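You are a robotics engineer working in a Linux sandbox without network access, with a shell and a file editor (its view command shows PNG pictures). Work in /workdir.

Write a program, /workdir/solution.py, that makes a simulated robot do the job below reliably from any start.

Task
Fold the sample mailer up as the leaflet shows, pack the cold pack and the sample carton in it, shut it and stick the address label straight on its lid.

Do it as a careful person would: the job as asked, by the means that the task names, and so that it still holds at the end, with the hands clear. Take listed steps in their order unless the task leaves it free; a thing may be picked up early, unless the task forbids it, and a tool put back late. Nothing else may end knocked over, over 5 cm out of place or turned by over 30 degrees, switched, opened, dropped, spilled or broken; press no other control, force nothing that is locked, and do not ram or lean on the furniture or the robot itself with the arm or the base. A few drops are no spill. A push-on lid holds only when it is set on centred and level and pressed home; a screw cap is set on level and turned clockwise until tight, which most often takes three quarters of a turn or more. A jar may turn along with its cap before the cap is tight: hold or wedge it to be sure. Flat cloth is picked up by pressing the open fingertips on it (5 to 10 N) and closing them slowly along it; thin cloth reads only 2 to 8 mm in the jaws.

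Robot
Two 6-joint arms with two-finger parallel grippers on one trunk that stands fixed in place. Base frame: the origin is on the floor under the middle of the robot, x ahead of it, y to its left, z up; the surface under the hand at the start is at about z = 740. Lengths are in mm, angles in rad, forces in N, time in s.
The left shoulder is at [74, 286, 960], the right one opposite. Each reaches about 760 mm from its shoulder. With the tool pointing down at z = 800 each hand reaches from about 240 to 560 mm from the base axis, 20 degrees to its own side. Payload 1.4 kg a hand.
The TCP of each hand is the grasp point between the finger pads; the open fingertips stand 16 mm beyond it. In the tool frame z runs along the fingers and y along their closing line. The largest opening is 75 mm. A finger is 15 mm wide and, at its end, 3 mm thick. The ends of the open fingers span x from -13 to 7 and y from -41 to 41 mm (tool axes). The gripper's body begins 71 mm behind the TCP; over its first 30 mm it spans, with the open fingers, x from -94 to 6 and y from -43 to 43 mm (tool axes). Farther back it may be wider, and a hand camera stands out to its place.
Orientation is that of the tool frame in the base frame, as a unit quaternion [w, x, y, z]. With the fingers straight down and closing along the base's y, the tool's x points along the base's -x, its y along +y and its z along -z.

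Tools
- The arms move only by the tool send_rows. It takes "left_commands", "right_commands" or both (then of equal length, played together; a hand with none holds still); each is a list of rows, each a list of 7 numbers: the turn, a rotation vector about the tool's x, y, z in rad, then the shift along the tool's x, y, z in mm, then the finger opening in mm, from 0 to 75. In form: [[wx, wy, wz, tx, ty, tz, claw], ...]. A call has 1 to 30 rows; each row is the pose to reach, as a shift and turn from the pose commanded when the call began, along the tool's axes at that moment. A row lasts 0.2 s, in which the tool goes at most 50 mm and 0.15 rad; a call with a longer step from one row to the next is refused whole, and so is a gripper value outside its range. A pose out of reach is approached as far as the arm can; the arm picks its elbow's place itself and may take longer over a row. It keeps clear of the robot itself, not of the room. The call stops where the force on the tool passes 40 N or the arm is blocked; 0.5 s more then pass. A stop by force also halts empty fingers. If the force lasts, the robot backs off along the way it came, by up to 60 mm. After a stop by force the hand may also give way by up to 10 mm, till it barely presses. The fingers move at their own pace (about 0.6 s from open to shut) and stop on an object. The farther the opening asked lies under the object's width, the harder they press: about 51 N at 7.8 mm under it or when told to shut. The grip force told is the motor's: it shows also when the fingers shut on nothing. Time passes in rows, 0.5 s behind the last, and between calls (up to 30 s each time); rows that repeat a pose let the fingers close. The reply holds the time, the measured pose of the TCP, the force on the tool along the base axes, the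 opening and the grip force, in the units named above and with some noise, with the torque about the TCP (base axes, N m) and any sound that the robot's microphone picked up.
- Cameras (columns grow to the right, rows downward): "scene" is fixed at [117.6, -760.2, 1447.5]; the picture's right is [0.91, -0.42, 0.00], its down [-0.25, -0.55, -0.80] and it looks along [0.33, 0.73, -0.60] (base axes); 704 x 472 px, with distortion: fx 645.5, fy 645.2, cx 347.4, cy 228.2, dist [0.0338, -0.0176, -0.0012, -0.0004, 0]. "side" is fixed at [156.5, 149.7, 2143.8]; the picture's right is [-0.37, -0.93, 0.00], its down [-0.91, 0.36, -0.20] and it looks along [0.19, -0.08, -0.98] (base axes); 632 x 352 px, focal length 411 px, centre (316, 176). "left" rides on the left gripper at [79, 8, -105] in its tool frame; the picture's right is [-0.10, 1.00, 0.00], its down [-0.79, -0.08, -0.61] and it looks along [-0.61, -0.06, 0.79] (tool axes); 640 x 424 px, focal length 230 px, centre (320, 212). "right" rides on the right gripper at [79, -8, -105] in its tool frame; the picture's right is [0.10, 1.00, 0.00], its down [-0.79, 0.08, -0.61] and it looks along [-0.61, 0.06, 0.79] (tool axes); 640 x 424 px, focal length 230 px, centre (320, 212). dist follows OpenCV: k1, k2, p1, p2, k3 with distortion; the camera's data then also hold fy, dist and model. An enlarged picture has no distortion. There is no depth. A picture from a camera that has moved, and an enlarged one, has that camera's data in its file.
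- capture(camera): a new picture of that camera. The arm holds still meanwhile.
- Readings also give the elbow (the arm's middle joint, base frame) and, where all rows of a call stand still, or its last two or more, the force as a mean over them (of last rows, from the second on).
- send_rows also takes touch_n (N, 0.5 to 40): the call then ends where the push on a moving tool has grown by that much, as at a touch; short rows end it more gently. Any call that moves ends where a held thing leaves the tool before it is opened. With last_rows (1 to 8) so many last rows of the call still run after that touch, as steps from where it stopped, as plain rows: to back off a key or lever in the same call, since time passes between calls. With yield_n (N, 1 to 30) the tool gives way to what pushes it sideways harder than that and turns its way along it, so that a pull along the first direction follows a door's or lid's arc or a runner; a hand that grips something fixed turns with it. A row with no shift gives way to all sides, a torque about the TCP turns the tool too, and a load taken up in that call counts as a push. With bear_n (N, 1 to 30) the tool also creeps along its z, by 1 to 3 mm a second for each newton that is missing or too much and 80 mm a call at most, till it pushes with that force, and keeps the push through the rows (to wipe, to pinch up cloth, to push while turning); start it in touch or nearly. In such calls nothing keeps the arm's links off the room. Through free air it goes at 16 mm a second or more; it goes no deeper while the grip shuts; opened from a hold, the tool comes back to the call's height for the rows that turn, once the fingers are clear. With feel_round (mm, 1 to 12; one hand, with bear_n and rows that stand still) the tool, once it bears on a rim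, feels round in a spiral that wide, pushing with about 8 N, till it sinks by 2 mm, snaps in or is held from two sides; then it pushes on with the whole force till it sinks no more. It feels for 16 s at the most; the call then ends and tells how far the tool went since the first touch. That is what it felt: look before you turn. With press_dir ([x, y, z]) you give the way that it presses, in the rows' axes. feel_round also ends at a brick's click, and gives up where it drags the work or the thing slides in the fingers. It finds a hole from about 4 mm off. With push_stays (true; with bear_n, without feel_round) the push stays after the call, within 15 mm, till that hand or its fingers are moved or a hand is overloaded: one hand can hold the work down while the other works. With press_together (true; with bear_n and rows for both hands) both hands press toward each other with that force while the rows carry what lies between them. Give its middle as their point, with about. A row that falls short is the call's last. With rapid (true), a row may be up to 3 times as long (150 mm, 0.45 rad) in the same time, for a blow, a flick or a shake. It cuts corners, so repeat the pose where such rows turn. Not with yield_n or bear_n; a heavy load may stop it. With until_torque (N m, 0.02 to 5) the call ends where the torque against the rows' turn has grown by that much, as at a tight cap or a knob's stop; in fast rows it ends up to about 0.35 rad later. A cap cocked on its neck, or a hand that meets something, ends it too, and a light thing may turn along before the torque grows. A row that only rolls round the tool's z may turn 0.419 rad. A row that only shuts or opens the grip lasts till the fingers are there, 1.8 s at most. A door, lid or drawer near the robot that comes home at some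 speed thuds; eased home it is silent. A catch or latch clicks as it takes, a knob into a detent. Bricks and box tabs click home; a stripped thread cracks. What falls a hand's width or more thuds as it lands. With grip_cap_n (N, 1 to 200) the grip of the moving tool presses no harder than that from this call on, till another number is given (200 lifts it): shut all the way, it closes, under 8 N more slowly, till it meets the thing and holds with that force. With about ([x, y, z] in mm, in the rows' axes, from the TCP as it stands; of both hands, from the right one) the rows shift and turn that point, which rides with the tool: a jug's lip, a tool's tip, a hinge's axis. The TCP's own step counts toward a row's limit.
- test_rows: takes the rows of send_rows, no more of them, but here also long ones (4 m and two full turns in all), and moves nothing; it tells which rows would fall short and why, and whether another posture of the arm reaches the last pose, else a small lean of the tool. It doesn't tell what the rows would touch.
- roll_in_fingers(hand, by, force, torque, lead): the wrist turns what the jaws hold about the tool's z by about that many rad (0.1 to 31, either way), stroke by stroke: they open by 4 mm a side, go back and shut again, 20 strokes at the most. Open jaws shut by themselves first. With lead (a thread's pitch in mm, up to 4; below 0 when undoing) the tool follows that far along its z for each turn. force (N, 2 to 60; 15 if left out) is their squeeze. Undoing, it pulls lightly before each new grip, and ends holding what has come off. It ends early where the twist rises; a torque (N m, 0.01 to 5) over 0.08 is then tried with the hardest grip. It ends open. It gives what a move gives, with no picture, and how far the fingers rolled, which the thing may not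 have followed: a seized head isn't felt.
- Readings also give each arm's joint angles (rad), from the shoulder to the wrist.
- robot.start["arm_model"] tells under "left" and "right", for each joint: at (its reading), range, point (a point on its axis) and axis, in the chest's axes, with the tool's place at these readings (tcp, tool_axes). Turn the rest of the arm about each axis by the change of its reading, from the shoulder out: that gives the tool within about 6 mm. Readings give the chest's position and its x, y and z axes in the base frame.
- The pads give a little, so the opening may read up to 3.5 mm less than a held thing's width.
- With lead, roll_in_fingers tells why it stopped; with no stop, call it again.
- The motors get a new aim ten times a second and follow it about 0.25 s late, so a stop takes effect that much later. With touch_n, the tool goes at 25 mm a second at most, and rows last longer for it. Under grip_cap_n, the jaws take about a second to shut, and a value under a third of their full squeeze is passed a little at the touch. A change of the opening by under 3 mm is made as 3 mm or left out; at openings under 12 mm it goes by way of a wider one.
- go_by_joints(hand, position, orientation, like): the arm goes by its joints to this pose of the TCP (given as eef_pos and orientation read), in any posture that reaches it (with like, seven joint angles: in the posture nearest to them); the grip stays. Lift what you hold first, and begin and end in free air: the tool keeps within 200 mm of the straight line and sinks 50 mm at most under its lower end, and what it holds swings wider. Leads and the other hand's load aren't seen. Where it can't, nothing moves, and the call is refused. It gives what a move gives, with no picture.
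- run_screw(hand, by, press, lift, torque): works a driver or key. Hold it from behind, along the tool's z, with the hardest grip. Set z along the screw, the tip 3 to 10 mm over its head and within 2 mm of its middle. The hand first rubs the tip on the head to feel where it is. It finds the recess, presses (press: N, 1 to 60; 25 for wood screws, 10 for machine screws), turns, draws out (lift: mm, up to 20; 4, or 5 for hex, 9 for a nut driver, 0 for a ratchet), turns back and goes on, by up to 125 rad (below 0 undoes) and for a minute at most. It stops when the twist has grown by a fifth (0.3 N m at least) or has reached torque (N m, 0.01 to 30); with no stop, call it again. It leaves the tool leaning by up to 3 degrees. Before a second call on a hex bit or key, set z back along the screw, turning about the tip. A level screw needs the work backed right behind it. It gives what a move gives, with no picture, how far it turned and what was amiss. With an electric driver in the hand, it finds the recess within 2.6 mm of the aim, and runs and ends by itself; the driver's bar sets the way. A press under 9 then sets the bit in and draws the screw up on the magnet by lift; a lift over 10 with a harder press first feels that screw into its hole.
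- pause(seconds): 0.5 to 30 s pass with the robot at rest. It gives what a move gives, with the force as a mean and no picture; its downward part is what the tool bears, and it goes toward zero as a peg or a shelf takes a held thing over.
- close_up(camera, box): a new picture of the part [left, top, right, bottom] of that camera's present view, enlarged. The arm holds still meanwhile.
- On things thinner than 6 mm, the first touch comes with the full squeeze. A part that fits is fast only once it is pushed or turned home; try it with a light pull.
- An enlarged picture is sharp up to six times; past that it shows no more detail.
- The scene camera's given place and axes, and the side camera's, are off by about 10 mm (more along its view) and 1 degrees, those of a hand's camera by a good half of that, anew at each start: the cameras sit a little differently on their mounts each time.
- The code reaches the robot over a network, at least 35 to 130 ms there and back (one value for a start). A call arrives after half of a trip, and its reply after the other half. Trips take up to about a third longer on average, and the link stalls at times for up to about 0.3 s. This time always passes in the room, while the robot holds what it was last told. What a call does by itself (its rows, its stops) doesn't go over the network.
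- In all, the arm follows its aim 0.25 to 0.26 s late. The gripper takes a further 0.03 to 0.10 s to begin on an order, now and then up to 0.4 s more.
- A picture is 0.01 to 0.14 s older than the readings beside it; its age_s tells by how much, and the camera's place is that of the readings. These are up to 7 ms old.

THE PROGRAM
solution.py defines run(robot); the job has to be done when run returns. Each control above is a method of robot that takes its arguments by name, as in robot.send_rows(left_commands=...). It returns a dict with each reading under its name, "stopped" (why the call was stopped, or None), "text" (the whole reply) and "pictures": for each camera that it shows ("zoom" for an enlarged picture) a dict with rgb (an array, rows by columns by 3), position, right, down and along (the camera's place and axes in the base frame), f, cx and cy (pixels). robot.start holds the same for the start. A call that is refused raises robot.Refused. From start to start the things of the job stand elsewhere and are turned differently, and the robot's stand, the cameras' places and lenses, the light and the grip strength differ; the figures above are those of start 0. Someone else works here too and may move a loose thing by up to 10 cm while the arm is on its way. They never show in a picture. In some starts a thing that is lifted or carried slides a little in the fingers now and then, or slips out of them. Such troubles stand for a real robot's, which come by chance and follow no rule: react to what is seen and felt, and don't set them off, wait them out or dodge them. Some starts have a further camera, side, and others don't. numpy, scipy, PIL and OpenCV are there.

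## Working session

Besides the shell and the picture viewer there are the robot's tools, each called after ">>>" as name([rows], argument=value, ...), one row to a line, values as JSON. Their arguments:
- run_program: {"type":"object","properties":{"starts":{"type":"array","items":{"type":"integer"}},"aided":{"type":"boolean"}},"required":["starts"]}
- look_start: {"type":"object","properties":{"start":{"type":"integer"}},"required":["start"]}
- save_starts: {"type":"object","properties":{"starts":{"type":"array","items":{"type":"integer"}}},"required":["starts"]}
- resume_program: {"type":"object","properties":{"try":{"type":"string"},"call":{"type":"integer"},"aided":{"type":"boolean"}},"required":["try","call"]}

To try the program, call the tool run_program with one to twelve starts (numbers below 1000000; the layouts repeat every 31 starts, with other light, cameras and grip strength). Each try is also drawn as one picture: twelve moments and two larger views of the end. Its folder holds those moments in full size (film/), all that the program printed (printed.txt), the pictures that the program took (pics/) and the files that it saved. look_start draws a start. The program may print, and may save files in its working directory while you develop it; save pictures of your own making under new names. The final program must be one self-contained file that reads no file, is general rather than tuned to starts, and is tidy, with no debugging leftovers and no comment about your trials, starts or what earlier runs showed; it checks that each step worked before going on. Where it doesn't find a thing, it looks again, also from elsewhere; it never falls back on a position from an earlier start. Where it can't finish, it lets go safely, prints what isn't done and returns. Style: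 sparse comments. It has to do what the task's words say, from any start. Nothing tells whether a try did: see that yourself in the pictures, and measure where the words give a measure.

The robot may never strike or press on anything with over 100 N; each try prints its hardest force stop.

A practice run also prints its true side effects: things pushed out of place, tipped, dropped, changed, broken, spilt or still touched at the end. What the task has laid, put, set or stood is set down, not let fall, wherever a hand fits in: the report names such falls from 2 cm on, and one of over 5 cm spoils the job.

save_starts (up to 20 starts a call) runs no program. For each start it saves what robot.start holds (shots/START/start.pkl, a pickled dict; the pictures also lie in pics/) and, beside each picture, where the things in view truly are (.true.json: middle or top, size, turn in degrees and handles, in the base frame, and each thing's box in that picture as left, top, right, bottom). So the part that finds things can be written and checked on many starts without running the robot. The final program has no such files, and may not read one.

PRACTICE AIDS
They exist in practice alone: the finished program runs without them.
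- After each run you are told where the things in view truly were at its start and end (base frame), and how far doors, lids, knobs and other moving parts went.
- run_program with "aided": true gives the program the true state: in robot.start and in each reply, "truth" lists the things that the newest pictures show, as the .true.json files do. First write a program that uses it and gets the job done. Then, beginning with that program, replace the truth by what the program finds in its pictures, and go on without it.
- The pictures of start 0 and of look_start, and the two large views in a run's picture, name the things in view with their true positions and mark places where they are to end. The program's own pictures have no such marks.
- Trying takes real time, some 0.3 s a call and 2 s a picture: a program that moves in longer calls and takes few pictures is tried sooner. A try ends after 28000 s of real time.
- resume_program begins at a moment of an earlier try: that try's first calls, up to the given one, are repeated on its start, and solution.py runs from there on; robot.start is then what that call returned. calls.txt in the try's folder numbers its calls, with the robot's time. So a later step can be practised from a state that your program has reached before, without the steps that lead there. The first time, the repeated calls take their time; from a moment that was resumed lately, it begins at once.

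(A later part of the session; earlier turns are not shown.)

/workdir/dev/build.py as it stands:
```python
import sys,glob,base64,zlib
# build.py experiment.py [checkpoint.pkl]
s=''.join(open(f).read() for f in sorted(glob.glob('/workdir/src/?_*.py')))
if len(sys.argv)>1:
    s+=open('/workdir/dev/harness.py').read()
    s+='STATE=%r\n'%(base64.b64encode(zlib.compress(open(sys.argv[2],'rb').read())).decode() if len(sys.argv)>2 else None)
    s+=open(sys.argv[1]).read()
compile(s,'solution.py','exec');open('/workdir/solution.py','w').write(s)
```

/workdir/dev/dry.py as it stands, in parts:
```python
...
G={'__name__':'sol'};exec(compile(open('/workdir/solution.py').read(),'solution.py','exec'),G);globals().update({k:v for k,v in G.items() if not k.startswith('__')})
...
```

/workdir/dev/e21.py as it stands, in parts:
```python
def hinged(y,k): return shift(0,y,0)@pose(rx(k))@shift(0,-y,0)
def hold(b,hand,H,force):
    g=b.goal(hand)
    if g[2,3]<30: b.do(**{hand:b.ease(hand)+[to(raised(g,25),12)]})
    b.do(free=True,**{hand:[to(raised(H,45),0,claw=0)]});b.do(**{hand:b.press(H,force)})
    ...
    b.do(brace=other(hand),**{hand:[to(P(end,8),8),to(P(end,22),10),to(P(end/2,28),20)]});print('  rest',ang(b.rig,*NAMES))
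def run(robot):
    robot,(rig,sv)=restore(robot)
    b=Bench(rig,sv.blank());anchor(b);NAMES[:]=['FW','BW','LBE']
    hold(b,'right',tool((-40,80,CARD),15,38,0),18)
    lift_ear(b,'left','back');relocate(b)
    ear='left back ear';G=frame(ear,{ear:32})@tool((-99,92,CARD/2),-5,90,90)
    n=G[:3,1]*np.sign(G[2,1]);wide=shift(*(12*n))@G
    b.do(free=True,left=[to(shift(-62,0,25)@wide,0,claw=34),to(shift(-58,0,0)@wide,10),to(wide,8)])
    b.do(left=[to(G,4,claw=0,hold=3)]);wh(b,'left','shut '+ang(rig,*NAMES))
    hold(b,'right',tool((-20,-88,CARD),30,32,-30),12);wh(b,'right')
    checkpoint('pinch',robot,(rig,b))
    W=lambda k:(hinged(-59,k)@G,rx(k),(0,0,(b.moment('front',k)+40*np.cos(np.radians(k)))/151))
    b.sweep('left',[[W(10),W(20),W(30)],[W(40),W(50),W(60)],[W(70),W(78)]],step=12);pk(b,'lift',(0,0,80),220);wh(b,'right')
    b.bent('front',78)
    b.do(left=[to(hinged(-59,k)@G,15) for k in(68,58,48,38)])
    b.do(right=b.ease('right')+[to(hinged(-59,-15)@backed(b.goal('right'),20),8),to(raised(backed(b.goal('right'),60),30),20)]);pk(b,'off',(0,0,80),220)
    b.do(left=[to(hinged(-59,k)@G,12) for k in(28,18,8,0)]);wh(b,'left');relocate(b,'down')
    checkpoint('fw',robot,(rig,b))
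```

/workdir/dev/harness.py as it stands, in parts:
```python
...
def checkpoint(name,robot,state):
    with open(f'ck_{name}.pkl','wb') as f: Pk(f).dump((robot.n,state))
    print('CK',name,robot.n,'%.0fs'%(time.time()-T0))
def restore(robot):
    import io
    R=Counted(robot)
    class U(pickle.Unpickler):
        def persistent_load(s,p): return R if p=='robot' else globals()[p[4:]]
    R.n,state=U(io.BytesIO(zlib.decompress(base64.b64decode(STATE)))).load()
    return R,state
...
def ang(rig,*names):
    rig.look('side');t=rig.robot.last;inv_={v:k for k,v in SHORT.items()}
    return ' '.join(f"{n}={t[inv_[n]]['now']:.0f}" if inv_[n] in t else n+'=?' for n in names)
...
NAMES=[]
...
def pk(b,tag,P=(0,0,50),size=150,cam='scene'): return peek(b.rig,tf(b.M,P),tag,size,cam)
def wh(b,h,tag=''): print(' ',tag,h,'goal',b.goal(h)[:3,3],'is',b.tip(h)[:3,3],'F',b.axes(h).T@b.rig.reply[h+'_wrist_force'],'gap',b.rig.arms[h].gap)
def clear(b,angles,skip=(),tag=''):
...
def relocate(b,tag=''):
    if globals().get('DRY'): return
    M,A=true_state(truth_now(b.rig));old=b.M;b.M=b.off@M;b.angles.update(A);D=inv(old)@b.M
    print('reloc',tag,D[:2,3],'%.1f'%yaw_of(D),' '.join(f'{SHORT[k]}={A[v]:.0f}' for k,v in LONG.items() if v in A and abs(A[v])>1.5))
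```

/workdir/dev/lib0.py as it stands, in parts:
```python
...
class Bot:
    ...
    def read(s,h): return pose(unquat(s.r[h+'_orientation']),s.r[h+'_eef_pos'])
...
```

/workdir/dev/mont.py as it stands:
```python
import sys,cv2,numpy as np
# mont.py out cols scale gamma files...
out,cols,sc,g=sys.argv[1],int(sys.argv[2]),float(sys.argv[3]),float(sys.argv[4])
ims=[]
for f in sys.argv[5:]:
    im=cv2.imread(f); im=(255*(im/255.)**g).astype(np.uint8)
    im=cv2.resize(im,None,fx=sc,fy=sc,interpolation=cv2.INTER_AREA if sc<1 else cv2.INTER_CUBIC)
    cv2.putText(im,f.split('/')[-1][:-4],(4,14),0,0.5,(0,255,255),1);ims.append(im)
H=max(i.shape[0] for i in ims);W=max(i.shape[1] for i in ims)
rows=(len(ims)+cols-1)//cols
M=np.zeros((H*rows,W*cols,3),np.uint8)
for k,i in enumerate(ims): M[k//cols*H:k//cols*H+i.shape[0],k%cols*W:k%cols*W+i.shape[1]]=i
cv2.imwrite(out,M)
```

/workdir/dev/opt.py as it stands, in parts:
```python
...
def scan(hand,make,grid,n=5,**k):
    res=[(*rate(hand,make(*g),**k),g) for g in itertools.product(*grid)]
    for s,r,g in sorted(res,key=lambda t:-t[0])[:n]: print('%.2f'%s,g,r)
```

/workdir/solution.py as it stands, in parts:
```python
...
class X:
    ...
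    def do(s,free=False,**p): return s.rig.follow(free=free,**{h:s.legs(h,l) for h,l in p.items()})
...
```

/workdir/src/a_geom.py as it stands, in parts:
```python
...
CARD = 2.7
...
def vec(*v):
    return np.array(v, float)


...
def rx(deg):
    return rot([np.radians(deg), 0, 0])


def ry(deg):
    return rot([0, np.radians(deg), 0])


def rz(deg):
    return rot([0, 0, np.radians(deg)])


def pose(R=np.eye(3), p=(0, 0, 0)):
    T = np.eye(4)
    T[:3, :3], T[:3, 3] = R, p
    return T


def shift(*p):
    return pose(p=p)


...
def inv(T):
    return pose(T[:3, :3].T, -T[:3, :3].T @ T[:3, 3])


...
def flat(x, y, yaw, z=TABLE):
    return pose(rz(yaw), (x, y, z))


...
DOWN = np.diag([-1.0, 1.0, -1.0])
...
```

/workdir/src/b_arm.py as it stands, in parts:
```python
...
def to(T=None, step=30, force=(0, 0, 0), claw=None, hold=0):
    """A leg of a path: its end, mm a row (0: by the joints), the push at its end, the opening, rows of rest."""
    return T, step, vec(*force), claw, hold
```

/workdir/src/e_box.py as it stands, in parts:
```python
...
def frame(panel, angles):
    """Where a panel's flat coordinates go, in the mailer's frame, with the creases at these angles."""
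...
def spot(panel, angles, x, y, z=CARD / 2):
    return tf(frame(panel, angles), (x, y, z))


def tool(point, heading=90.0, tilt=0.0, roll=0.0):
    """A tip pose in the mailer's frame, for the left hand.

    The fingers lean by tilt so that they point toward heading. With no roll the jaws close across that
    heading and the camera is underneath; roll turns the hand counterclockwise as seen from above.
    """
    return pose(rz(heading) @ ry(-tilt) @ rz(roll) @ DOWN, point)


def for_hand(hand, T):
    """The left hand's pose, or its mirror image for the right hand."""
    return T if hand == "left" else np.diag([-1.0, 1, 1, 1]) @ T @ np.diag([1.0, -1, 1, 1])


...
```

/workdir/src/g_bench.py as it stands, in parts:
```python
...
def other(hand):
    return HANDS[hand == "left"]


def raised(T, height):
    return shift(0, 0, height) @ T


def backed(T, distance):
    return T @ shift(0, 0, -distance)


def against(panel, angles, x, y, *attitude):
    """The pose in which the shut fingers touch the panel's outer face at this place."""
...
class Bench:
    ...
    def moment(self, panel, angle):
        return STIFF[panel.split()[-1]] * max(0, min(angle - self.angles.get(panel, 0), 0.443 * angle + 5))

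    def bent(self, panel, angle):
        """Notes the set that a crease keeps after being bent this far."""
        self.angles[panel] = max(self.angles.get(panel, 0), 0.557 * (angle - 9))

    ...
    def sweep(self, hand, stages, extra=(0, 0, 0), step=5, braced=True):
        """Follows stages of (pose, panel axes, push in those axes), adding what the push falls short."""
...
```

>>> resume_program(try="019_start16", call=47, aided=true)

```text
start 16: the program ran to its end; ended at 171 s after 30 calls; force stops 0; side effects: parcel left back ear is still touched; picture: runs/030_start16/film.png
truly, at the start (base frame, mm): sample mailer middle [441.0, 112.0, 741.0], turned -89.0 degrees; cold pack middle [543.0, 429.0, 749.0], turned 109.0 degrees; sample mailer inside top [445.0, 112.0, 743.0], turned -89.0 degrees; sample carton middle [361.0, 412.0, 749.0], turned 177.0 degrees; address label middle [485.0, -301.0, 816.0], turned -54.0 degrees; sample mailer right front ear middle [355.0, -1.0, 741.0], turned to -0.0 degrees (shut 90.0, open 0.0); sample mailer left front ear middle [349.0, 221.0, 741.0], turned to -0.0 degrees (shut 90.0, open 0.0); sample mailer left inner wall middle [437.0, 301.0, 741.0], turned to 0.0 degrees (shut 90.0, open 0.0); sample mailer left wall top middle [437.0, 267.0, 741.0], turned to 0.0 degrees (shut 90.0, open 0.0); sample mailer left outer wall middle [438.0, 232.0, 741.0], turned to -0.0 degrees (shut 90.0, open 0.0); sample mailer front wall middle [351.0, 110.0, 741.0], turned to 0.0 degrees (shut 90.0, open 0.0); sample mailer right wall top middle [445.0, -43.0, 741.0], turned to 0.0 degrees (shut 90.0, open 0.0); sample mailer right outer wall middle [444.0, -8.0, 741.0], turned to -0.0 degrees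 (shut 90.0, open 0.0); sample mailer right inner wall middle [446.0, -77.0, 741.0], turned to 0.0 degrees (shut 90.0, open 0.0); sample mailer left back ear middle [528.0, 225.0, 741.0], turned to 0.0 degrees (shut 90.0, open 0.0); sample mailer right back ear middle [533.0, 3.0, 741.0], turned to 0.0 degrees (shut 90.0, open 0.0)
truly, at the end (base frame, mm): sample mailer middle [389.0, 19.0, 742.0], turned -89.0 degrees; cold pack middle [543.0, 429.0, 749.0], turned 109.0 degrees; sample mailer inside top [393.0, 19.0, 743.0], turned -89.0 degrees; sample carton middle [361.0, 412.0, 749.0], turned 177.0 degrees; address label middle [485.0, -301.0, 816.0], turned -54.0 degrees; sample mailer left back ear middle [477.0, 128.0, 755.0], turned to 31.3 degrees (shut 90.0, open 0.0); sample mailer left lid wing middle [568.0, 122.0, 742.0], turned to 0.0 degrees (shut 90.0, open 0.0); sample mailer left outer wall middle [388.0, 139.0, 742.0], turned to 0.7 degrees (shut 90.0, open 0.0); sample mailer front wall middle [305.0, 18.0, 760.0], turned to 35.3 degrees (shut 90.0, open 0.0); sample mailer right front ear middle [307.0, -93.0, 759.0], turned to 0.3 degrees (shut 90.0, open 0.0); sample mailer left wall top middle [387.0, 174.0, 742.0], turned to 0.0 degrees (shut 90.0, open 0.0); sample mailer back wall middle [480.0, 20.0, 742.0], turned to -0.0 degrees (shut 90.0, open 0.0); sample mailer left inner wall middle [387.0, 209.0, 743.0], turned to 0.0 degrees (shut 90.0, open 0.0); sample mailer lid middle [568.0, 21.0, 742.0], turned to 0.0 degrees (shut 90.0, open 0.0); sample mailer right outer wall middle [390.0, -101.0, 742.0], turned to 0.6 degrees (shut 90.0, open 0.0); sample mailer right wall top middle [391.0, -135.0, 742.0], turned to 0.0 degrees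 (shut 90.0, open 0.0)
truly, parts that move: sample mailer right front ear turns from 90 (shut) to 0 (open) degrees: -0 at the start, -0 to 0.3 on the way, 0.3 at the end; sample mailer left front ear turns from 90 (shut) to 0 (open) degrees: -0 at the start, -0 to -0 on the way, 0 at the end; sample mailer left inner wall turns from 90 (shut) to 0 (open) degrees: 0 at the start, 0 to 0 on the way, 0 at the end; sample mailer left wall top turns from 90 (shut) to 0 (open) degrees: 0 at the start, 0 to 0 on the way, 0 at the end; sample mailer left outer wall turns from 90 (shut) to 0 (open) degrees: -0 at the start, -0 to 1 on the way, 0.7 at the end; sample mailer front wall turns from 90 (shut) to 0 (open) degrees: 0 at the start, 0 to 76.6 on the way, 35.3 at the end; sample mailer right wall top turns from 90 (shut) to 0 (open) degrees: 0 at the start, 0 to 0 on the way, 0 at the end; sample mailer right outer wall turns from 90 (shut) to 0 (open) degrees: -0 at the start, -0 to 1.7 on the way, 0.6 at the end
offset [-1.7  0.6] -0.3149337404918765
  walk FW=? BW=0 LBE=29 left goal [-132.2   84.    34. ] is [-133.2   82.1   24.4] F [-5.   0.6  0.2] gap 0.0
  rest FW=? BW=0 LBE=8
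reloc  [ 0. -0.] -0.0 LBE=8
  shut FW=? BW=-0 LBE=32 left goal [-96.9  92.    8.8] is [-98.2  93.3   9.6] F [-1.2 -3.4  2.5] gap 2.0
   right goal [-20.  -88.    2.7] is [-21.  -89.1   3.1] F [-2.3 -2.8 21.4] gap 0.0
CK pinch 64 38s
  at [-97.  67.  83.] lag [ 3. -1.  3.] F [0.  0.  0.9] FW=28 BW=2 LBE=33
  at [-97.   9. 135.] lag [ 3. -1.  1.] F [ 0.4 -0.1  1.7] FW=59 BW=1 LBE=33
  at [-97. -36. 150.] lag [2. 0. 2.] F [ 0.9 -0.2  1.9] FW=77 BW=1 LBE=33
lift ([346.0, 23.0, 799.0], -88.0, 77) FW=77 BW=1 LFE=0 RFE=0 LBE=33 LO=1 LT=0 LI=0 RO=2 RT=0 LW=0
   right goal [-20.  -88.    2.7] is [-21.3 -88.1   3.9] F [-1.7 -2.2 16.7] gap 0.0
off ([378.0, 22.0, 777.0], -88.0, 35) FW=35 BW=2 RFE=0 LBE=31 LO=1 LT=0 LI=0 RO=1 RT=0 LID=0 LW=0
   left goal [-96.9  92.    8.8] is [-94.4  93.6   9. ] F [ 0.1 -2.4  1.1] gap 2.0
reloc down [ 4.3 -2.1] -0.7 FW=35 LBE=31
CK fw 77 66s
```

```bash
cd /workdir; python3 - <<'E'
s=open('dev/e21.py').read();open('dev/common.py','w').write(s[:s.index('def run(')])
t=open('dev/build.py').read().replace("    s+=open(sys.argv[1]).read()","    s+=open('/workdir/dev/common.py').read()+open(sys.argv[1]).read()");open('dev/build.py','w').write(t)
E
cat > dev/e22.py <<'E'
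def run(robot):
    robot,(rig,b)=restore(robot);NAMES[:]=['FW','BW','LBE','LID']
    ear='left back ear';G=lambda k:frame(ear,{ear:32,'back':k})@tool((-99,92,CARD/2),-5,90,90)
    Rk=lambda k:frame('back',{'back':k})[:3,:3]
    H=tool((-40,-25,CARD),20,52,-60)
    hold(b,'right',H,20)
    W=lambda k:(G(k),Rk(k),(0,0,0.8*b.moment('back',k)/34))
    b.sweep('left',[[W(15),W(30)],[W(44)]],step=3);clear(b,{ear:30,'back':44,'front':35})
    b.bent('back',44);k=b.angles['back']
    b.do(brace='right',left=[to(G(k),4),to(claw=24,hold=2),to(backed(G(k),50),10)]);relocate(b,'lever')
    checkpoint('lever',robot,(rig,b))
    A=lambda k:{'back':k}
    def W(k,px,py,e,t=0,f=None):
        f=(b.moment('back',k)+35*np.cos(np.radians(k)))/(py-59) if f is None else f
        return (against('back' if py<122 else 'lid',A(k),px,py,5,90-e,90),Rk(k),(0,-t*f,f))
    S=lambda px,z:tool((px,122,z),5,63,90)
    b.do(free=True,left=[to(S(-175,30),20,claw=0),to(S(-150,4),10),to(S(-115,4),8)])
    b.do(left=[to(S(-85,4),6,(1,0,.3)),to(S(-60,7),5,(1.5,0,1))]);wh(b,'left',ang(rig,*NAMES))
    e=b.sweep('left',[[W(35,-55,122,26)],[W(45,-55,122,25),W(55,-55,122,25,.1)],[W(68,-55,120,25,.2),W(80,-55,120,25,.3)],[W(92,-55,118,25,.3),W(104,-55,116,25,.3)],[W(114,-55,114,25,.4),W(124,-55,114,27,.4)],[W(134,-55,114,29,.45)]]);pk(b,'132');wh(b,'right');clear(b,{'back':136,'front':35})
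    b.do(right=[to(force=(0,0,-8)),to(),to(raised(H,8),8),to(tool((-130,-35,14),20,52,-60),25),to(tool((-200,-40,50),40,40,-60),25),to(tool((-220,-20,120),70,20,-40),30)]);pk(b,'gone')
    e=b.sweep('left',[[W(k,-55,114,el,t)] for k,el,t in((141,32,.45),(141,32,.45))],e,braced=False)
    for i in range(3): robot.pause(seconds=5);print(ang(rig,*NAMES))
    b.bent('back',141)
    b.do(left=[to(T,10,R@F) for T,R,F in[W(k,-55,114,el,t) for k,el,t in((125,28,.35),(108,25,.3),(90,25,0))]]+[to(W(65,-55,114,25)[0],10),to(shift(-120,0,0)@W(65,-55,114,25)[0],20),to(shift(-140,0,80)@W(65,-55,114,25)[0],30,hold=2)]);relocate(b,'free')
    robot.pause(seconds=15);relocate(b,'later')
    checkpoint('bw',robot,(rig,b))
    P=tool((-45,-59,30),0,33,0);Q=lambda k:hinged(-59,90-k)@P
    b.do(free=True,right=[to(backed(Q(64),70),0,claw=50),to(backed(Q(64),30)@shift(0,0,0),15),to(shift(0,-10,4)@Q(64),8)]);pk(b,'around',(40,-70,30),90);wh(b,'right')
    b.do(right=[to(Q(64),4,(0,0,-2),claw=0,hold=4)]);pk(b,'pinched',(40,-70,30),90);wh(b,'right')
    b.do(right=[to(Q(90),4,(0,0,-6),hold=2)]);relocate(b,'up');wh(b,'right');pk(b,'up')
    checkpoint('held',robot,(rig,b))
E
python3 dev/build.py dev/e22.py runs/030_start16/ck_fw.pkl && python3 dev/dry.py
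```

```text
clear  ['l: left inner=1 left back ear=2', 'r: right front ear=1 front=10']
clear  ['l: left wing=9 back=9', 'r: lid=0 right front ear=1']
dry run done; rows 192
```

```bash
cd /workdir; cat > tmp/s2.py <<'E'
exec(open('/workdir/dev/opt.py').read())
for top in (125,136):
  L=[against('back',{'back':k},-55,115,5,64,90) for k in (60,100,top)]
  scan('right',lambda x,y,h,t,r:tool((x,y,CARD),h,t,r),[(-60,-45,-30),(-30,-15,0),(0,10,20),(48,55,60),(-120,-90,-60,-30)],n=5,force=(0,0,-20),others=L,states=[{'front':37,'back':top}],places=((380,0),(405,80)))
E
python3 tmp/s2.py
```

```text
0.29 (-60, -30, 20, 48, -60) {'joint': 0.41, 'beam': 11.0, 'hands': 164.0, 'table': 27.0, 'panel': 5.0, 'which': 'right front ear'}
0.26 (-45, -30, 20, 48, -60) {'joint': 0.44, 'beam': 14.0, 'hands': 151.0, 'table': 27.0, 'panel': 5.0, 'which': 'right front ear'}
0.23 (-30, -30, 20, 48, -60) {'joint': 0.47, 'beam': 17.0, 'hands': 138.0, 'table': 27.0, 'panel': 4.0, 'which': 'front'}
0.18 (-60, -30, 10, 60, -60) {'joint': 0.38, 'beam': 28.0, 'hands': 169.0, 'table': 1.0, 'panel': 3.0, 'which': 'right front ear'}
0.14 (-60, -15, 20, 55, -60) {'joint': 0.41, 'beam': 26.0, 'hands': 163.0, 'table': 12.0, 'panel': 3.0, 'which': 'right front ear'}
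0.05 (-60, -30, 0, 48, -60) {'joint': 0.06, 'beam': 27.0, 'hands': 158.0, 'table': 27.0, 'panel': 1.0, 'which': 'right wing'}
0.05 (-60, -30, 10, 55, -60) {'joint': 0.35, 'beam': 19.0, 'hands': 163.0, 'table': 12.0, 'panel': 1.0, 'which': 'right wing'}
0.04 (-60, -15, 10, 55, -60) {'joint': 0.32, 'beam': 29.0, 'hands': 160.0, 'table': 12.0, 'panel': 1.0, 'which': 'right wing'}
0.04 (-60, -30, 20, 48, -90) {'joint': 0.01, 'beam': 18.0, 'hands': 158.0, 'table': 25.0, 'panel': 1.0, 'which': 'right wing'}
0.03 (-60, -15, 10, 60, -60) {'joint': 0.35, 'beam': 36.0, 'hands': 162.0, 'table': 1.0, 'panel': 1.0, 'which': 'right wing'}
```

```bash
cd /workdir; sed -i 's/H=tool((-40,-25,CARD),20,52,-60)/H=tool((-55,-28,CARD),18,52,-60)/; s/,\[W(134,-55,114,29,.45)\]\]);pk/,[W(129,-55,114,28,.5)]]);pk/; s/tool((-130,-35,14),20,52,-60)/tool((-130,-35,14),18,52,-60)/; s/((141,32,.45),(141,32,.45))/((136,30,.55),(141,32,.5),(141,32,.5))/' dev/e22.py; python3 dev/build.py dev/e22.py runs/030_start16/ck_fw.pkl && python3 dev/dry.py
```

```text
clear  ['l: left inner=1 left back ear=2', 'r: right front ear=1 floor=12']
clear  ['l: left wing=13 back=13', 'r: tuck=0 right front ear=1']
dry run done; rows 193
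```

>>> resume_program(try="030_start16", call=77, aided=true)

```text
start 16: the program ran to its end; ended at 260 s after 53 calls; force stops 0; side effects: parcel front is still touched; picture: runs/031_start16/film.png
truly, at the start (base frame, mm): sample mailer middle [441.0, 112.0, 741.0], turned -89.0 degrees; cold pack middle [543.0, 429.0, 749.0], turned 109.0 degrees; sample mailer inside top [445.0, 112.0, 743.0], turned -89.0 degrees; sample carton middle [361.0, 412.0, 749.0], turned 177.0 degrees; address label middle [485.0, -301.0, 816.0], turned -54.0 degrees; sample mailer right front ear middle [355.0, -1.0, 741.0], turned to -0.0 degrees (shut 90.0, open 0.0); sample mailer left front ear middle [349.0, 221.0, 741.0], turned to -0.0 degrees (shut 90.0, open 0.0); sample mailer left inner wall middle [437.0, 301.0, 741.0], turned to 0.0 degrees (shut 90.0, open 0.0); sample mailer left wall top middle [437.0, 267.0, 741.0], turned to 0.0 degrees (shut 90.0, open 0.0); sample mailer left outer wall middle [438.0, 232.0, 741.0], turned to -0.0 degrees (shut 90.0, open 0.0); sample mailer front wall middle [351.0, 110.0, 741.0], turned to 0.0 degrees (shut 90.0, open 0.0); sample mailer right wall top middle [445.0, -43.0, 741.0], turned to 0.0 degrees (shut 90.0, open 0.0); sample mailer right outer wall middle [444.0, -8.0, 741.0], turned to -0.0 degrees (shut 90.0, open 0.0); sample mailer right inner wall middle [446.0, -77.0, 741.0], turned to 0.0 degrees (shut 90.0, open 0.0); sample mailer left back ear middle [528.0, 225.0, 741.0], turned to 0.0 degrees (shut 90.0, open 0.0); sample mailer right back ear middle [533.0, 3.0, 741.0], turned to 0.0 degrees (shut 90.0, open 0.0)
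truly, at the end (base frame, mm): sample mailer middle [392.0, 22.0, 742.0], turned -82.0 degrees; cold pack middle [543.0, 429.0, 749.0], turned 109.0 degrees; sample mailer inside top [396.0, 23.0, 743.0], turned -82.0 degrees; sample carton middle [361.0, 412.0, 749.0], turned 177.0 degrees; address label middle [485.0, -301.0, 816.0], turned -54.0 degrees; sample mailer right front ear middle [346.0, -96.0, 772.0], turned to 0.3 degrees (shut 90.0, open 0.0); sample mailer front wall middle [331.0, 14.0, 773.0], turned to 85.8 degrees (shut 90.0, open 0.0); sample mailer left lid wing middle [466.0, 134.0, 859.0], turned to -0.5 degrees (shut 90.0, open 0.0); sample mailer right outer wall middle [408.0, -96.0, 742.0], turned to 0.4 degrees (shut 90.0, open 0.0); sample mailer right wall top middle [413.0, -131.0, 742.0], turned to 0.4 degrees (shut 90.0, open 0.0); sample mailer right back ear middle [473.0, -79.0, 771.0], turned to -1.2 degrees (shut 90.0, open 0.0); sample mailer back wall middle [458.0, 31.0, 772.0], turned to 76.0 degrees (shut 90.0, open 0.0); sample mailer left back ear middle [442.0, 142.0, 771.0], turned to 0.8 degrees (shut 90.0, open 0.0); sample mailer right inner wall middle [417.0, -165.0, 742.0], turned to -0.0 degrees (shut 90.0, open 0.0); sample mailer right lid wing middle [493.0, -65.0, 859.0], turned to -1.2 degrees (shut 90.0, open 0.0); sample mailer left front ear middle [316.0, 124.0, 772.0], turned to -0.0 degrees (shut 90.0, open 0.0)
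truly, parts that move: sample mailer right front ear turns from 90 (shut) to 0 (open) degrees: -0 at the start, -0 to 0.3 on the way, 0.3 at the end; sample mailer left front ear turns from 90 (shut) to 0 (open) degrees: -0 at the start, -0 to -0 on the way, -0 at the end; sample mailer left inner wall turns from 90 (shut) to 0 (open) degrees: 0 at the start, 0 to 0.9 on the way, 0.8 at the end; sample mailer left wall top turns from 90 (shut) to 0 (open) degrees: 0 at the start, 0 to 4.3 on the way, 1 at the end; sample mailer left outer wall turns from 90 (shut) to 0 (open) degrees: -0 at the start, -6.9 to 1 on the way, 0 at the end; sample mailer front wall turns from 90 (shut) to 0 (open) degrees: 0 at the start, 0 to 85.8 on the way, 85.8 at the end; sample mailer right wall top turns from 90 (shut) to 0 (open) degrees: 0 at the start, 0 to 0.5 on the way, 0.4 at the end; sample mailer right outer wall turns from 90 (shut) to 0 (open) degrees: -0 at the start, -0 to 1.8 on the way, 0.4 at the end
  at [-97.  84.  24.] lag [ 3.  1. -1.] F [0.  0.  2.4] FW=35 BW=29 LBE=32 LID=?
  at [-97.  78.  30.] lag [ 3.  1. -1.] F [0.7 0.1 2.8] FW=35 BW=43 LBE=33 LID=?
reloc lever [-0.8 -1. ] 0.1 FW=35 LBE=18
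CK lever 86 90s
  FW=35 BW=19 LBE=39 LID=-0 left goal [-60. 122.   7.] is [-70.  129.5   8.2] F [-5.5  3.7 -1.6] gap 0.0
  at [-55. 124.  18.] lag [11. -1.  7.] F [0.  0.  1.8] FW=35 BW=22 LBE=43 LID=-0
  at [-55. 112.  41.] lag [10.  4. 12.] F [ 1.8 -0.4  3.4] FW=35 BW=44 LBE=38 LID=-0
  at [-55.  81.  59.] lag [ 8. 10.  1.] F [ 2.  -0.8  5.5] FW=35 BW=95 LBE=20 LID=-1
  at [-55.  54.  59.] lag [8. 9. 6.] F [ 2.  -0.3  6.5] FW=35 BW=113 LBE=20 LID=-1
  at [-55.  35.  52.] lag [ 0.  3. -5.] F [ 2.  -0.3  8. ] FW=35 BW=135 LBE=-0 LID=-6
  at [-55.  31.  49.] lag [ 1.  3. -2.] F [ 1.8 -0.9  7.6] FW=35 BW=135 LBE=-1 LID=-6
132 ([394.0, 17.0, 741.0], -93.0, 0) FW=35 BW=135 RFE=0 LBE=-1 RBE=-2 LO=0 RO=1 RT=0 LID=-6 LW=-1 RW=-9
   right goal [-55.8 -27.1   2.7] is [-57.5 -27.3  -1.1] F [-4.1 -4.9 23.3] gap 0.0
gone ([379.0, 10.0, 741.0], -83.0, 0) FW=35 BW=137 LFE=0 LBE=-3 LO=0 LT=1 LI=1 RI=0 LID=-1 LW=-1 RW=-1
  at [-55.  25.  45.] lag [ -3. -12. -17.] F [ 1.9 -1.3  7.6] FW=35 BW=139 LBE=-5 LID=-0
  at [-55.  21.  42.] lag [ -3. -13. -11.] F [ 1.5 -2.6  5.9] FW=35 BW=139 LBE=-7 LID=-0
  at [-55.  21.  42.] lag [ -3. -12. -11.] F [ 1.2 -4.1  4.8] FW=35 BW=139 LBE=-7 LID=-0
FW=35 BW=139 LBE=-7 LID=-0
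FW=35 BW=139 LBE=-7 LID=-0
FW=35 BW=139 LBE=-7 LID=-0
reloc free [ 11.2 -12.4] 6.7 
reloc later [0. 0.] 0.0 
CK bw 122 175s
around ([376.0, 9.0, 741.0], -82.0, 0) FW=35 BW=80 LFE=0 RFE=0 LBE=1 RBE=-1 RO=0 RT=0 RI=0 LW=-0 RW=-1
   right goal [-45.  -82.2  31. ] is [-46.9 -81.8  29.6] F [-0.8 -0.9  0.5] gap 50.3
pinched ([391.0, 21.0, 741.0], -82.0, 0) FW=60 BW=76 LFE=-0 RFE=0 LBE=1 RBE=-1 LI=1 RO=0 RT=0 RI=-0 LW=-0
   right goal [-45.  -72.2  27. ] is [-36.4 -63.4  38.6] F [-1.7 -5.2  8.8] gap 2.7
reloc up [-11.4  18.2] 0.1 FW=86 BW=76
   right goal [-56.3 -77.3  30. ] is [-48.4 -62.6  43.8] F [-0.2 -2.3 12.8] gap 2.7
up ([392.0, 22.0, 742.0], -82.0, 0) FW=86 BW=76 LFE=-0 RFE=0 LBE=1 RBE=-1 RO=0 RT=0 RI=-0 LW=-0 RW=-1
CK held 130 193s
```

```bash
cd /workdir; python3 dev/mont.py tmp/a.png 3 0.6 0.7 runs/031_start16/v0*.jpg
```

```text
(no output)
```

View /workdir/tmp/a.png

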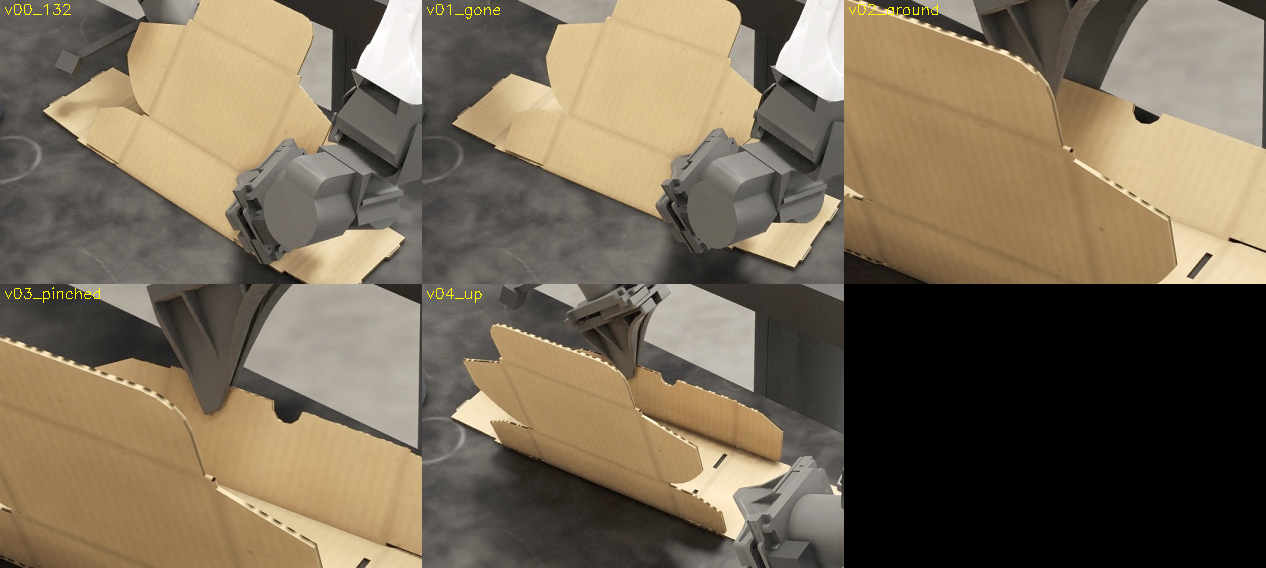

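```bash
cd /workdir; cat > tmp/s2.py <<'E'
exec(open('/workdir/dev/opt.py').read())
HOLD=tool((-52,-59,28),0,36,0)
for wall,s in(('back',1),('front',-1)):
  ear='left %s ear'%wall
  for k in (0,90,135,170):
    A={'back':78,'front':88,ear:k}
    if wall=='front': A['left back ear']=90
    print(wall,k)
    F=3*frame(ear,A)[:3,2]
    scan('left',lambda h,t,r:against(ear,A,-127,75*s,h,t,r),[(-40,-20,0,20,40),(25,35,45,55),(0,45,90)],n=3,force=F,others=[HOLD],states=[A],skip=(ear,),places=((380,0),(405,80)))
E
python3 tmp/s2.py | sed "s/'//g"
```

```text
back 0
1.94 (0, 55, 90) {joint: 0.57, beam: 182.0, hands: 214.0, table: 25.0, panel: 40.0, which: left wing}
1.85 (20, 55, 90) {joint: 0.6, beam: 152.0, hands: 208.0, table: 24.0, panel: 41.0, which: left wing}
1.33 (20, 45, 90) {joint: 0.78, beam: 157.0, hands: 195.0, table: 41.0, panel: 24.0, which: left wing}
back 90
1.69 (40, 55, 45) {joint: 0.54, beam: 82.0, hands: 140.0, table: 22.0, panel: 32.0, which: left front ear}
1.53 (40, 45, 90) {joint: 0.62, beam: 90.0, hands: 123.0, table: 53.0, panel: 28.0, which: left front ear}
1.47 (40, 45, 45) {joint: 0.67, beam: 88.0, hands: 125.0, table: 45.0, panel: 26.0, which: left wing}
back 135
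0.85 (20, 45, 0) {joint: 0.85, beam: 165.0, hands: 66.0, table: 34.0, panel: 15.0, which: lid}
0.77 (20, 55, 0) {joint: 0.72, beam: 152.0, hands: 85.0, table: 9.0, panel: 22.0, which: left front ear}
0.69 (40, 55, 90) {joint: 0.61, beam: 94.0, hands: 107.0, table: 34.0, panel: 12.0, which: left front ear}
back 170
0.23 (40, 55, 0) {joint: 0.68, beam: 128.0, hands: 52.0, table: 4.0, panel: 4.0, which: left front ear}
0.18 (40, 55, 90) {joint: 0.68, beam: 111.0, hands: 96.0, table: 31.0, panel: 3.0, which: left wing}
0.13 (40, 55, 45) {joint: 0.72, beam: 110.0, hands: 100.0, table: 16.0, panel: 2.0, which: left wing}
front 0
2.53 (-20, 45, 90) {joint: 0.69, beam: 66.0, hands: 152.0, table: 44.0, panel: 49.0, which: front}
2.33 (0, 45, 45) {joint: 0.67, beam: 58.0, hands: 143.0, table: 36.0, panel: 50.0, which: front}
2.25 (-20, 35, 90) {joint: 0.81, beam: 62.0, hands: 135.0, table: 60.0, panel: 44.0, which: front}
front 90
1.95 (20, 55, 90) {joint: 0.63, beam: 65.0, hands: 160.0, table: 29.0, panel: 35.0, which: left back ear}
1.73 (20, 45, 45) {joint: 0.69, beam: 75.0, hands: 119.0, table: 38.0, panel: 31.0, which: left back ear}
1.66 (40, 35, 90) {joint: 0.59, beam: 64.0, hands: 109.0, table: 63.0, panel: 30.0, which: front}
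front 135
1.30 (0, 45, 0) {joint: 0.75, beam: 127.0, hands: 83.0, table: 28.0, panel: 23.0, which: front}
1.05 (20, 45, 90) {joint: 0.69, beam: 54.0, hands: 116.0, table: 46.0, panel: 19.0, which: front}
1.04 (0, 35, 0) {joint: 0.82, beam: 128.0, hands: 62.0, table: 53.0, panel: 24.0, which: front}
front 170
0.60 (-20, 45, 45) {joint: 0.76, beam: 115.0, hands: 52.0, table: 37.0, panel: 11.0, which: front}
0.54 (0, 25, 90) {joint: 1.07, beam: 62.0, hands: 71.0, table: 71.0, panel: 10.0, which: front}
0.53 (0, 35, 90) {joint: 0.94, beam: 62.0, hands: 87.0, table: 62.0, panel: 9.0, which: front}
```

```bash
cd /workdir; cat > tmp/s2.py <<'E'
exec(open('/workdir/dev/opt.py').read())
HOLD=tool((-52,-59,28),0,36,0)
ear='left back ear'
for fe in (0,90):
    A={'back':78,'front':88,ear:165,'left front ear':fe}
    scan('left',lambda h,t,r:against(ear,A,-127,75,h,t,r),[(15,25,35,45),(45,52,60),(0,20,40,60,90)],n=5,force=3*frame(ear,A)[:3,2],others=[HOLD],states=[A],skip=(ear,),places=((380,0),(405,80)))
ear='left front ear'
for be in (0,90):
    A={'back':78,'front':88,ear:165,'left back ear':be}
    scan('left',lambda h,t,r:against(ear,A,-127,-75,h,t,r),[(-45,-30,-15,0),(25,35,45,55),(30,60,90,120)],n=4,force=3*frame(ear,A)[:3,2],others=[HOLD],states=[A],skip=(ear,),places=((380,0),(405,80)))
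E
python3 tmp/s2.py | sed "s/'//g"
```

```text
0.63 (45, 60, 90) {joint: 0.41, beam: 90.0, hands: 96.0, table: 22.0, panel: 11.0, which: front}
0.58 (35, 52, 0) {joint: 0.74, beam: 144.0, hands: 52.0, table: 13.0, panel: 10.0, which: left wing}
0.39 (45, 52, 60) {joint: 0.7, beam: 106.0, hands: 94.0, table: 37.0, panel: 7.0, which: left wing}
0.35 (45, 45, 0) {joint: 0.77, beam: 132.0, hands: 39.0, table: 30.0, panel: 6.0, which: left front ear}
0.30 (35, 60, 90) {joint: 0.57, beam: 109.0, hands: 118.0, table: 23.0, panel: 5.0, which: left front ear}
0.63 (45, 52, 0) {joint: 0.67, beam: 129.0, hands: 45.0, table: 13.0, panel: 11.0, which: left front ear}
0.56 (35, 52, 0) {joint: 0.74, beam: 144.0, hands: 52.0, table: 13.0, panel: 10.0, which: left front ear}
0.40 (45, 45, 0) {joint: 0.77, beam: 132.0, hands: 39.0, table: 30.0, panel: 7.0, which: lid}
0.39 (45, 52, 60) {joint: 0.7, beam: 106.0, hands: 94.0, table: 37.0, panel: 7.0, which: left wing}
0.34 (45, 60, 60) {joint: 0.5, beam: 102.0, hands: 104.0, table: 19.0, panel: 6.0, which: left front ear}
0.92 (-30, 45, 30) {joint: 0.63, beam: 138.0, hands: 55.0, table: 30.0, panel: 17.0, which: front}
0.76 (-45, 45, 30) {joint: 0.35, beam: 156.0, hands: 46.0, table: 30.0, panel: 18.0, which: left wing}
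0.73 (0, 25, 90) {joint: 1.08, beam: 66.0, hands: 73.0, table: 71.0, panel: 13.0, which: front}
0.72 (0, 35, 90) {joint: 0.94, beam: 66.0, hands: 89.0, table: 62.0, panel: 13.0, which: front}
0.73 (0, 25, 90) {joint: 1.08, beam: 66.0, hands: 73.0, table: 71.0, panel: 13.0, which: front}
0.72 (0, 35, 90) {joint: 0.94, beam: 66.0, hands: 89.0, table: 62.0, panel: 13.0, which: front}
0.70 (0, 45, 90) {joint: 0.76, beam: 66.0, hands: 106.0, table: 46.0, panel: 13.0, which: front}
0.69 (0, 55, 90) {joint: 0.58, beam: 66.0, hands: 121.0, table: 29.0, panel: 12.0, which: front}
```

```bash
cd /workdir; python3 - <<'E'
s=open('src/e_box.py').read()
s=s.replace('def tool(point, heading=90.0, tilt=0.0, roll=0.0):','def tool(point, heading=90.0, tilt=0.0, roll=0.0, lean=0.0):').replace('rz(heading) @ ry(-tilt) @ rz(roll) @ DOWN, point','rz(heading) @ ry(-tilt) @ rx(lean) @ rz(roll) @ DOWN, point')
s=s.replace('The fingers lean by tilt so that they point toward heading.','The fingers tilt so that they point toward heading, and lean to its left.')
open('src/e_box.py','w').write(s)
E
cat >> dev/common.py <<'E'
def about(point,R): return shift(*point)@pose(R)@shift(*-vec(*point))
def fold_ear(b,hand,wall,end=168):
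    ear='left %s ear'%wall;s=1 if wall=='back' else -1
    walls={w:b.angles[w] for w in('front','back')}
    def W(k):
        A={**walls,ear:k};att=(np.interp(k,(0,90,165),(0,30,45)),55,75) if s>0 else (np.interp(k,(0,90,165),(-10,10,-8)),42,80)
        return against(ear,A,-125,76*s,*att),frame(ear,A)[:3,:3],(0.2*b.moment('ear',k)/40,0,b.moment('ear',k)/40)
    T=W(-22)[0]
    b.do(free=True,**{hand:[to(raised(backed(T,60),30),0,claw=0),to(backed(T,40),20),to(T,10)]})
    b.sweep(hand,[[W(0),W(20),W(40)],[W(60),W(80),W(100)],[W(120),W(140)],[W(155),W(end)],[W(end)]],step=8);pk(b,wall+'ear',(-60,0,40),110);clear(b,{**walls,ear:end},skip=(ear,))
    b.do(brace=other(hand),**{hand:[to(W(k)[0],12,W(k)[1]@W(k)[2]*f) for k,f in((145,.4),(120,.2),(95,0),(70,0))]+[to(raised(backed(W(70)[0],50),30),20)]})
E
cat > dev/e23.py <<'E'
def run(robot):
    robot,(rig,b)=restore(robot);NAMES[:]=['FW','BW','LBE','LFE'];relocate(b)
    b.angles.update(front=35,back=78)
    P=tool((-52,-59,26),0,36,0);Q=lambda k:hinged(-59,90-k)@P
    A=tool(spot('front',{'front':35},-52,-59-28,CARD),0,36,0);A[:3,:3]=Q(68)[:3,:3];A=A@shift(0,18*np.sign(-A[1,1]),0)
    b.do(free=True,right=[to(backed(A,80),0,claw=38),to(backed(A,40),15),to(A,8)]);pk(b,'around',(40,-70,30),90);wh(b,'right')
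    b.do(right=[to(Q(68),4,(0,0,-4),claw=0,hold=4)]);wh(b,'right')
    b.do(right=[to(Q(91),4,(0,0,-6),hold=2)]);relocate(b,'up');wh(b,'right')
    goal=flat(385,20,-90);T=for_hand('right',inv(b.M)@goal@inv(b.M)@rig.arms['right'].goal)
    b.do(right=[to(force=(0,0,-2)),to(T,6,(0,0,-2)),to(force=(0,0,-12),hold=1)]);b.M=goal;relocate(b,'centred');wh(b,'right');pk(b,'up')
    b.angles.update(front=89,back=78)
    checkpoint('held',robot,(rig,b))
    fold_ear(b,'left','back');relocate(b,'be');wh(b,'right')
    b.angles.update(front=89,back=78)
    fold_ear(b,'left','front');relocate(b,'fe');wh(b,'right');pk(b,'ears',(-60,0,40),110)
    checkpoint('ears',robot,(rig,b))
E
python3 dev/build.py dev/e23.py runs/031_start16/ck_bw.pkl && python3 dev/dry.py
```

```text
WARN ['run:1040'] 16 {'rbeam': (14.02, 13)}
clear  ['l: left wing=4 front=9', 'r: front=2 right front ear=2']
clear  ['l: left back ear=2 front=11', 'r: front=2 right front ear=2']
dry run done; rows 146
```

>>> resume_program(try="031_start16", call=122, aided=true)

```text
start 16: the program ran to its end; ended at 294 s after 43 calls; force stops 0; side effects: parcel front is still touched; picture: runs/032_start16/film.png
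truly, at the start (base frame, mm): sample mailer middle [441.0, 112.0, 741.0], turned -89.0 degrees; cold pack middle [543.0, 429.0, 749.0], turned 109.0 degrees; sample mailer inside top [445.0, 112.0, 743.0], turned -89.0 degrees; sample carton middle [361.0, 412.0, 749.0], turned 177.0 degrees; address label middle [485.0, -301.0, 816.0], turned -54.0 degrees; sample mailer right front ear middle [355.0, -1.0, 741.0], turned to -0.0 degrees (shut 90.0, open 0.0); sample mailer left front ear middle [349.0, 221.0, 741.0], turned to -0.0 degrees (shut 90.0, open 0.0); sample mailer left inner wall middle [437.0, 301.0, 741.0], turned to 0.0 degrees (shut 90.0, open 0.0); sample mailer left wall top middle [437.0, 267.0, 741.0], turned to 0.0 degrees (shut 90.0, open 0.0); sample mailer left outer wall middle [438.0, 232.0, 741.0], turned to -0.0 degrees (shut 90.0, open 0.0); sample mailer front wall middle [351.0, 110.0, 741.0], turned to 0.0 degrees (shut 90.0, open 0.0); sample mailer right wall top middle [445.0, -43.0, 741.0], turned to 0.0 degrees (shut 90.0, open 0.0); sample mailer right outer wall middle [444.0, -8.0, 741.0], turned to -0.0 degrees (shut 90.0, open 0.0); sample mailer right inner wall middle [446.0, -77.0, 741.0], turned to 0.0 degrees (shut 90.0, open 0.0); sample mailer left back ear middle [528.0, 225.0, 741.0], turned to 0.0 degrees (shut 90.0, open 0.0); sample mailer right back ear middle [533.0, 3.0, 741.0], turned to 0.0 degrees (shut 90.0, open 0.0)
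truly, at the end (base frame, mm): sample mailer middle [375.0, 23.0, 741.0], turned -88.0 degrees; cold pack middle [543.0, 429.0, 749.0], turned 109.0 degrees; sample mailer inside top [379.0, 23.0, 743.0], turned -88.0 degrees; sample carton middle [361.0, 412.0, 749.0], turned 177.0 degrees; address label middle [485.0, -301.0, 816.0], turned -54.0 degrees; sample mailer right front ear middle [320.0, -91.0, 772.0], turned to 0.3 degrees (shut 90.0, open 0.0); sample mailer front wall middle [316.0, 21.0, 773.0], turned to 90.4 degrees (shut 90.0, open 0.0); sample mailer right outer wall middle [379.0, -97.0, 742.0], turned to 0.0 degrees (shut 90.0, open 0.0); sample mailer left front ear middle [339.0, 104.0, 772.0], turned to 94.5 degrees (shut 90.0, open 0.0); sample mailer left wall top middle [369.0, 177.0, 742.0], turned to 0.9 degrees (shut 90.0, open 0.0); sample mailer left outer wall middle [370.0, 143.0, 742.0], turned to 0.3 degrees (shut 90.0, open 0.0); sample mailer left inner wall middle [368.0, 212.0, 743.0], turned to 0.8 degrees (shut 90.0, open 0.0); sample mailer right wall top middle [380.0, -132.0, 742.0], turned to 0.5 degrees (shut 90.0, open 0.0); sample mailer left back ear middle [420.0, 111.0, 780.0], turned to 86.0 degrees (shut 90.0, open 0.0); sample mailer right back ear middle [451.0, -86.0, 769.0], turned to -1.2 degrees (shut 90.0, open 0.0); sample mailer right inner wall middle [381.0, -166.0, 742.0], turned to -0.0 degrees (shut 90.0, open 0.0)
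truly, parts that move: sample mailer right front ear turns from 90 (shut) to 0 (open) degrees: -0 at the start, -0 to 0.3 on the way, 0.3 at the end; sample mailer left front ear turns from 90 (shut) to 0 (open) degrees: -0 at the start, -0 to 172 on the way, 94.5 at the end; sample mailer left inner wall turns from 90 (shut) to 0 (open) degrees: 0 at the start, 0 to 0.9 on the way, 0.8 at the end; sample mailer left wall top turns from 90 (shut) to 0 (open) degrees: 0 at the start, 0 to 4.3 on the way, 0.9 at the end; sample mailer left outer wall turns from 90 (shut) to 0 (open) degrees: -0 at the start, -6.9 to 0.7 on the way, 0.3 at the end; sample mailer front wall turns from 90 (shut) to 0 (open) degrees: 0 at the start, 0 to 90.6 on the way, 90.4 at the end; sample mailer right wall top turns from 90 (shut) to 0 (open) degrees: 0 at the start, 0 to 0.5 on the way, 0.5 at the end; sample mailer right outer wall turns from 90 (shut) to 0 (open) degrees: -0 at the start, -0 to 1.8 on the way, 0 at the end
reloc  [0. 0.] 0.0 
around ([376.0, 9.0, 741.0], -83.0, 0) FW=32 BW=79 LFE=0 RFE=0 LBE=1 RBE=-1 LI=1 RO=0 RT=0 RI=0 LW=-0
   right goal [-52.  -97.9  11.8] is [-54.5 -95.8  11.5] F [-3.6 -2.5  5.7] gap 37.8
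   right goal [-52.  -68.7  24.1] is [-44.8 -68.4  29.3] F [-0.1 -0.6  2.2] gap 2.3
reloc up [-12.9   4.7] 0.6 FW=90 BW=77
   right goal [-64.2 -63.9  26. ] is [-57.  -58.9  30.9] F [-0.2 -1.6  5.4] gap 2.0
reloc centred [ -1.7 -12.6] 2.2 FW=91 BW=77
   right goal [-63.9 -53.9  26. ] is [-57.6 -59.3  29.7] F [0.4 0.8 9.6] gap 2.0
up ([374.0, 23.0, 741.0], -87.0, 0) FW=91 BW=77 RFE=0 LBE=1 RBE=-1 RO=0 RT=0 RI=-0 LID=0 LW=-0 RW=-1
CK held 134 120s
  at [-121.   44.   22.] lag [ 3.  2. -3.] F [0.2 0.  1. ] FW=90 BW=? LBE=44 LFE=0
  at [-83.  23.  26.] lag [ 0. -1. -1.] F [0.9 0.  1.9] FW=90 BW=77 LBE=99 LFE=0
  at [-57.  34.  24.] lag [-8. -6. -4.] F [ 1.1 -0.1  2.5] FW=90 BW=66 LBE=135 LFE=0
  at [-47.  48.  21.] lag [-6. -4. -7.] F [ 0.4 -0.5  2.8] FW=90 BW=59 LBE=159 LFE=0
  at [-47.  48.  21.] lag [-5. -4. -8.] F [-0.3 -0.7  2.3] FW=90 BW=58 LBE=160 LFE=0
backear ([374.0, 23.0, 741.0], -88.0, 0) FW=90 BW=58 LFE=0 RFE=0 LBE=160 LO=0 LT=1 RO=0 RT=0 LID=0 LW=-0
reloc be [ 0.1 -0. ] -0.1 FW=90 LBE=86
   right goal [-63.9 -53.7  26. ] is [-57.3 -59.3  29.6] F [-2.   0.4 11.7] gap 2.0
  at [-122.  -41.   19.] lag [-3.  1.  1.] F [0.2 0.  1. ] FW=90 BW=? LBE=86 LFE=41
  at [-83. -19.  19.] lag [-3.  1. -3.] F [ 0.  -0.   2.1] FW=90 BW=60 LBE=86 LFE=103
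  at [-59. -28.  19.] lag [-2.  0. -4.] F [-0.1  0.   2.3] FW=90 BW=60 LBE=86 LFE=149
  at [-48. -42.  19.] lag [-3. -0. -1.] F [ 0.  -0.   2.3] FW=90 BW=64 LBE=96 LFE=172
  at [-48. -42.  19.] lag [-3. -1. -2.] F [-0.4  0.1  2.3] FW=90 BW=64 LBE=97 LFE=172
frontear ([375.0, 23.0, 741.0], -88.0, 0) FW=90 BW=64 LFE=172 RFE=0 LBE=97 RBE=-1 LO=0 LT=1 LI=1 RO=0 RT=0
reloc fe [0.3 0.9] -0.5 FW=90 LFE=94 LBE=86
   right goal [-64.1 -54.   26. ] is [-59.2 -59.3  29.1] F [0.6 1.1 9.1] gap 2.0
ears ([375.0, 23.0, 741.0], -88.0, 0) FW=90 LFE=94 RFE=0 LBE=86 RBE=-1 LO=0 LT=1 LI=1 RO=0 RT=0 RI=-0
CK ears 165 184s
```

```bash
cd /workdir; python3 dev/mont.py tmp/a.png 3 0.6 0.7 runs/032_start16/v0*.jpg
```

```text
(no output)
```

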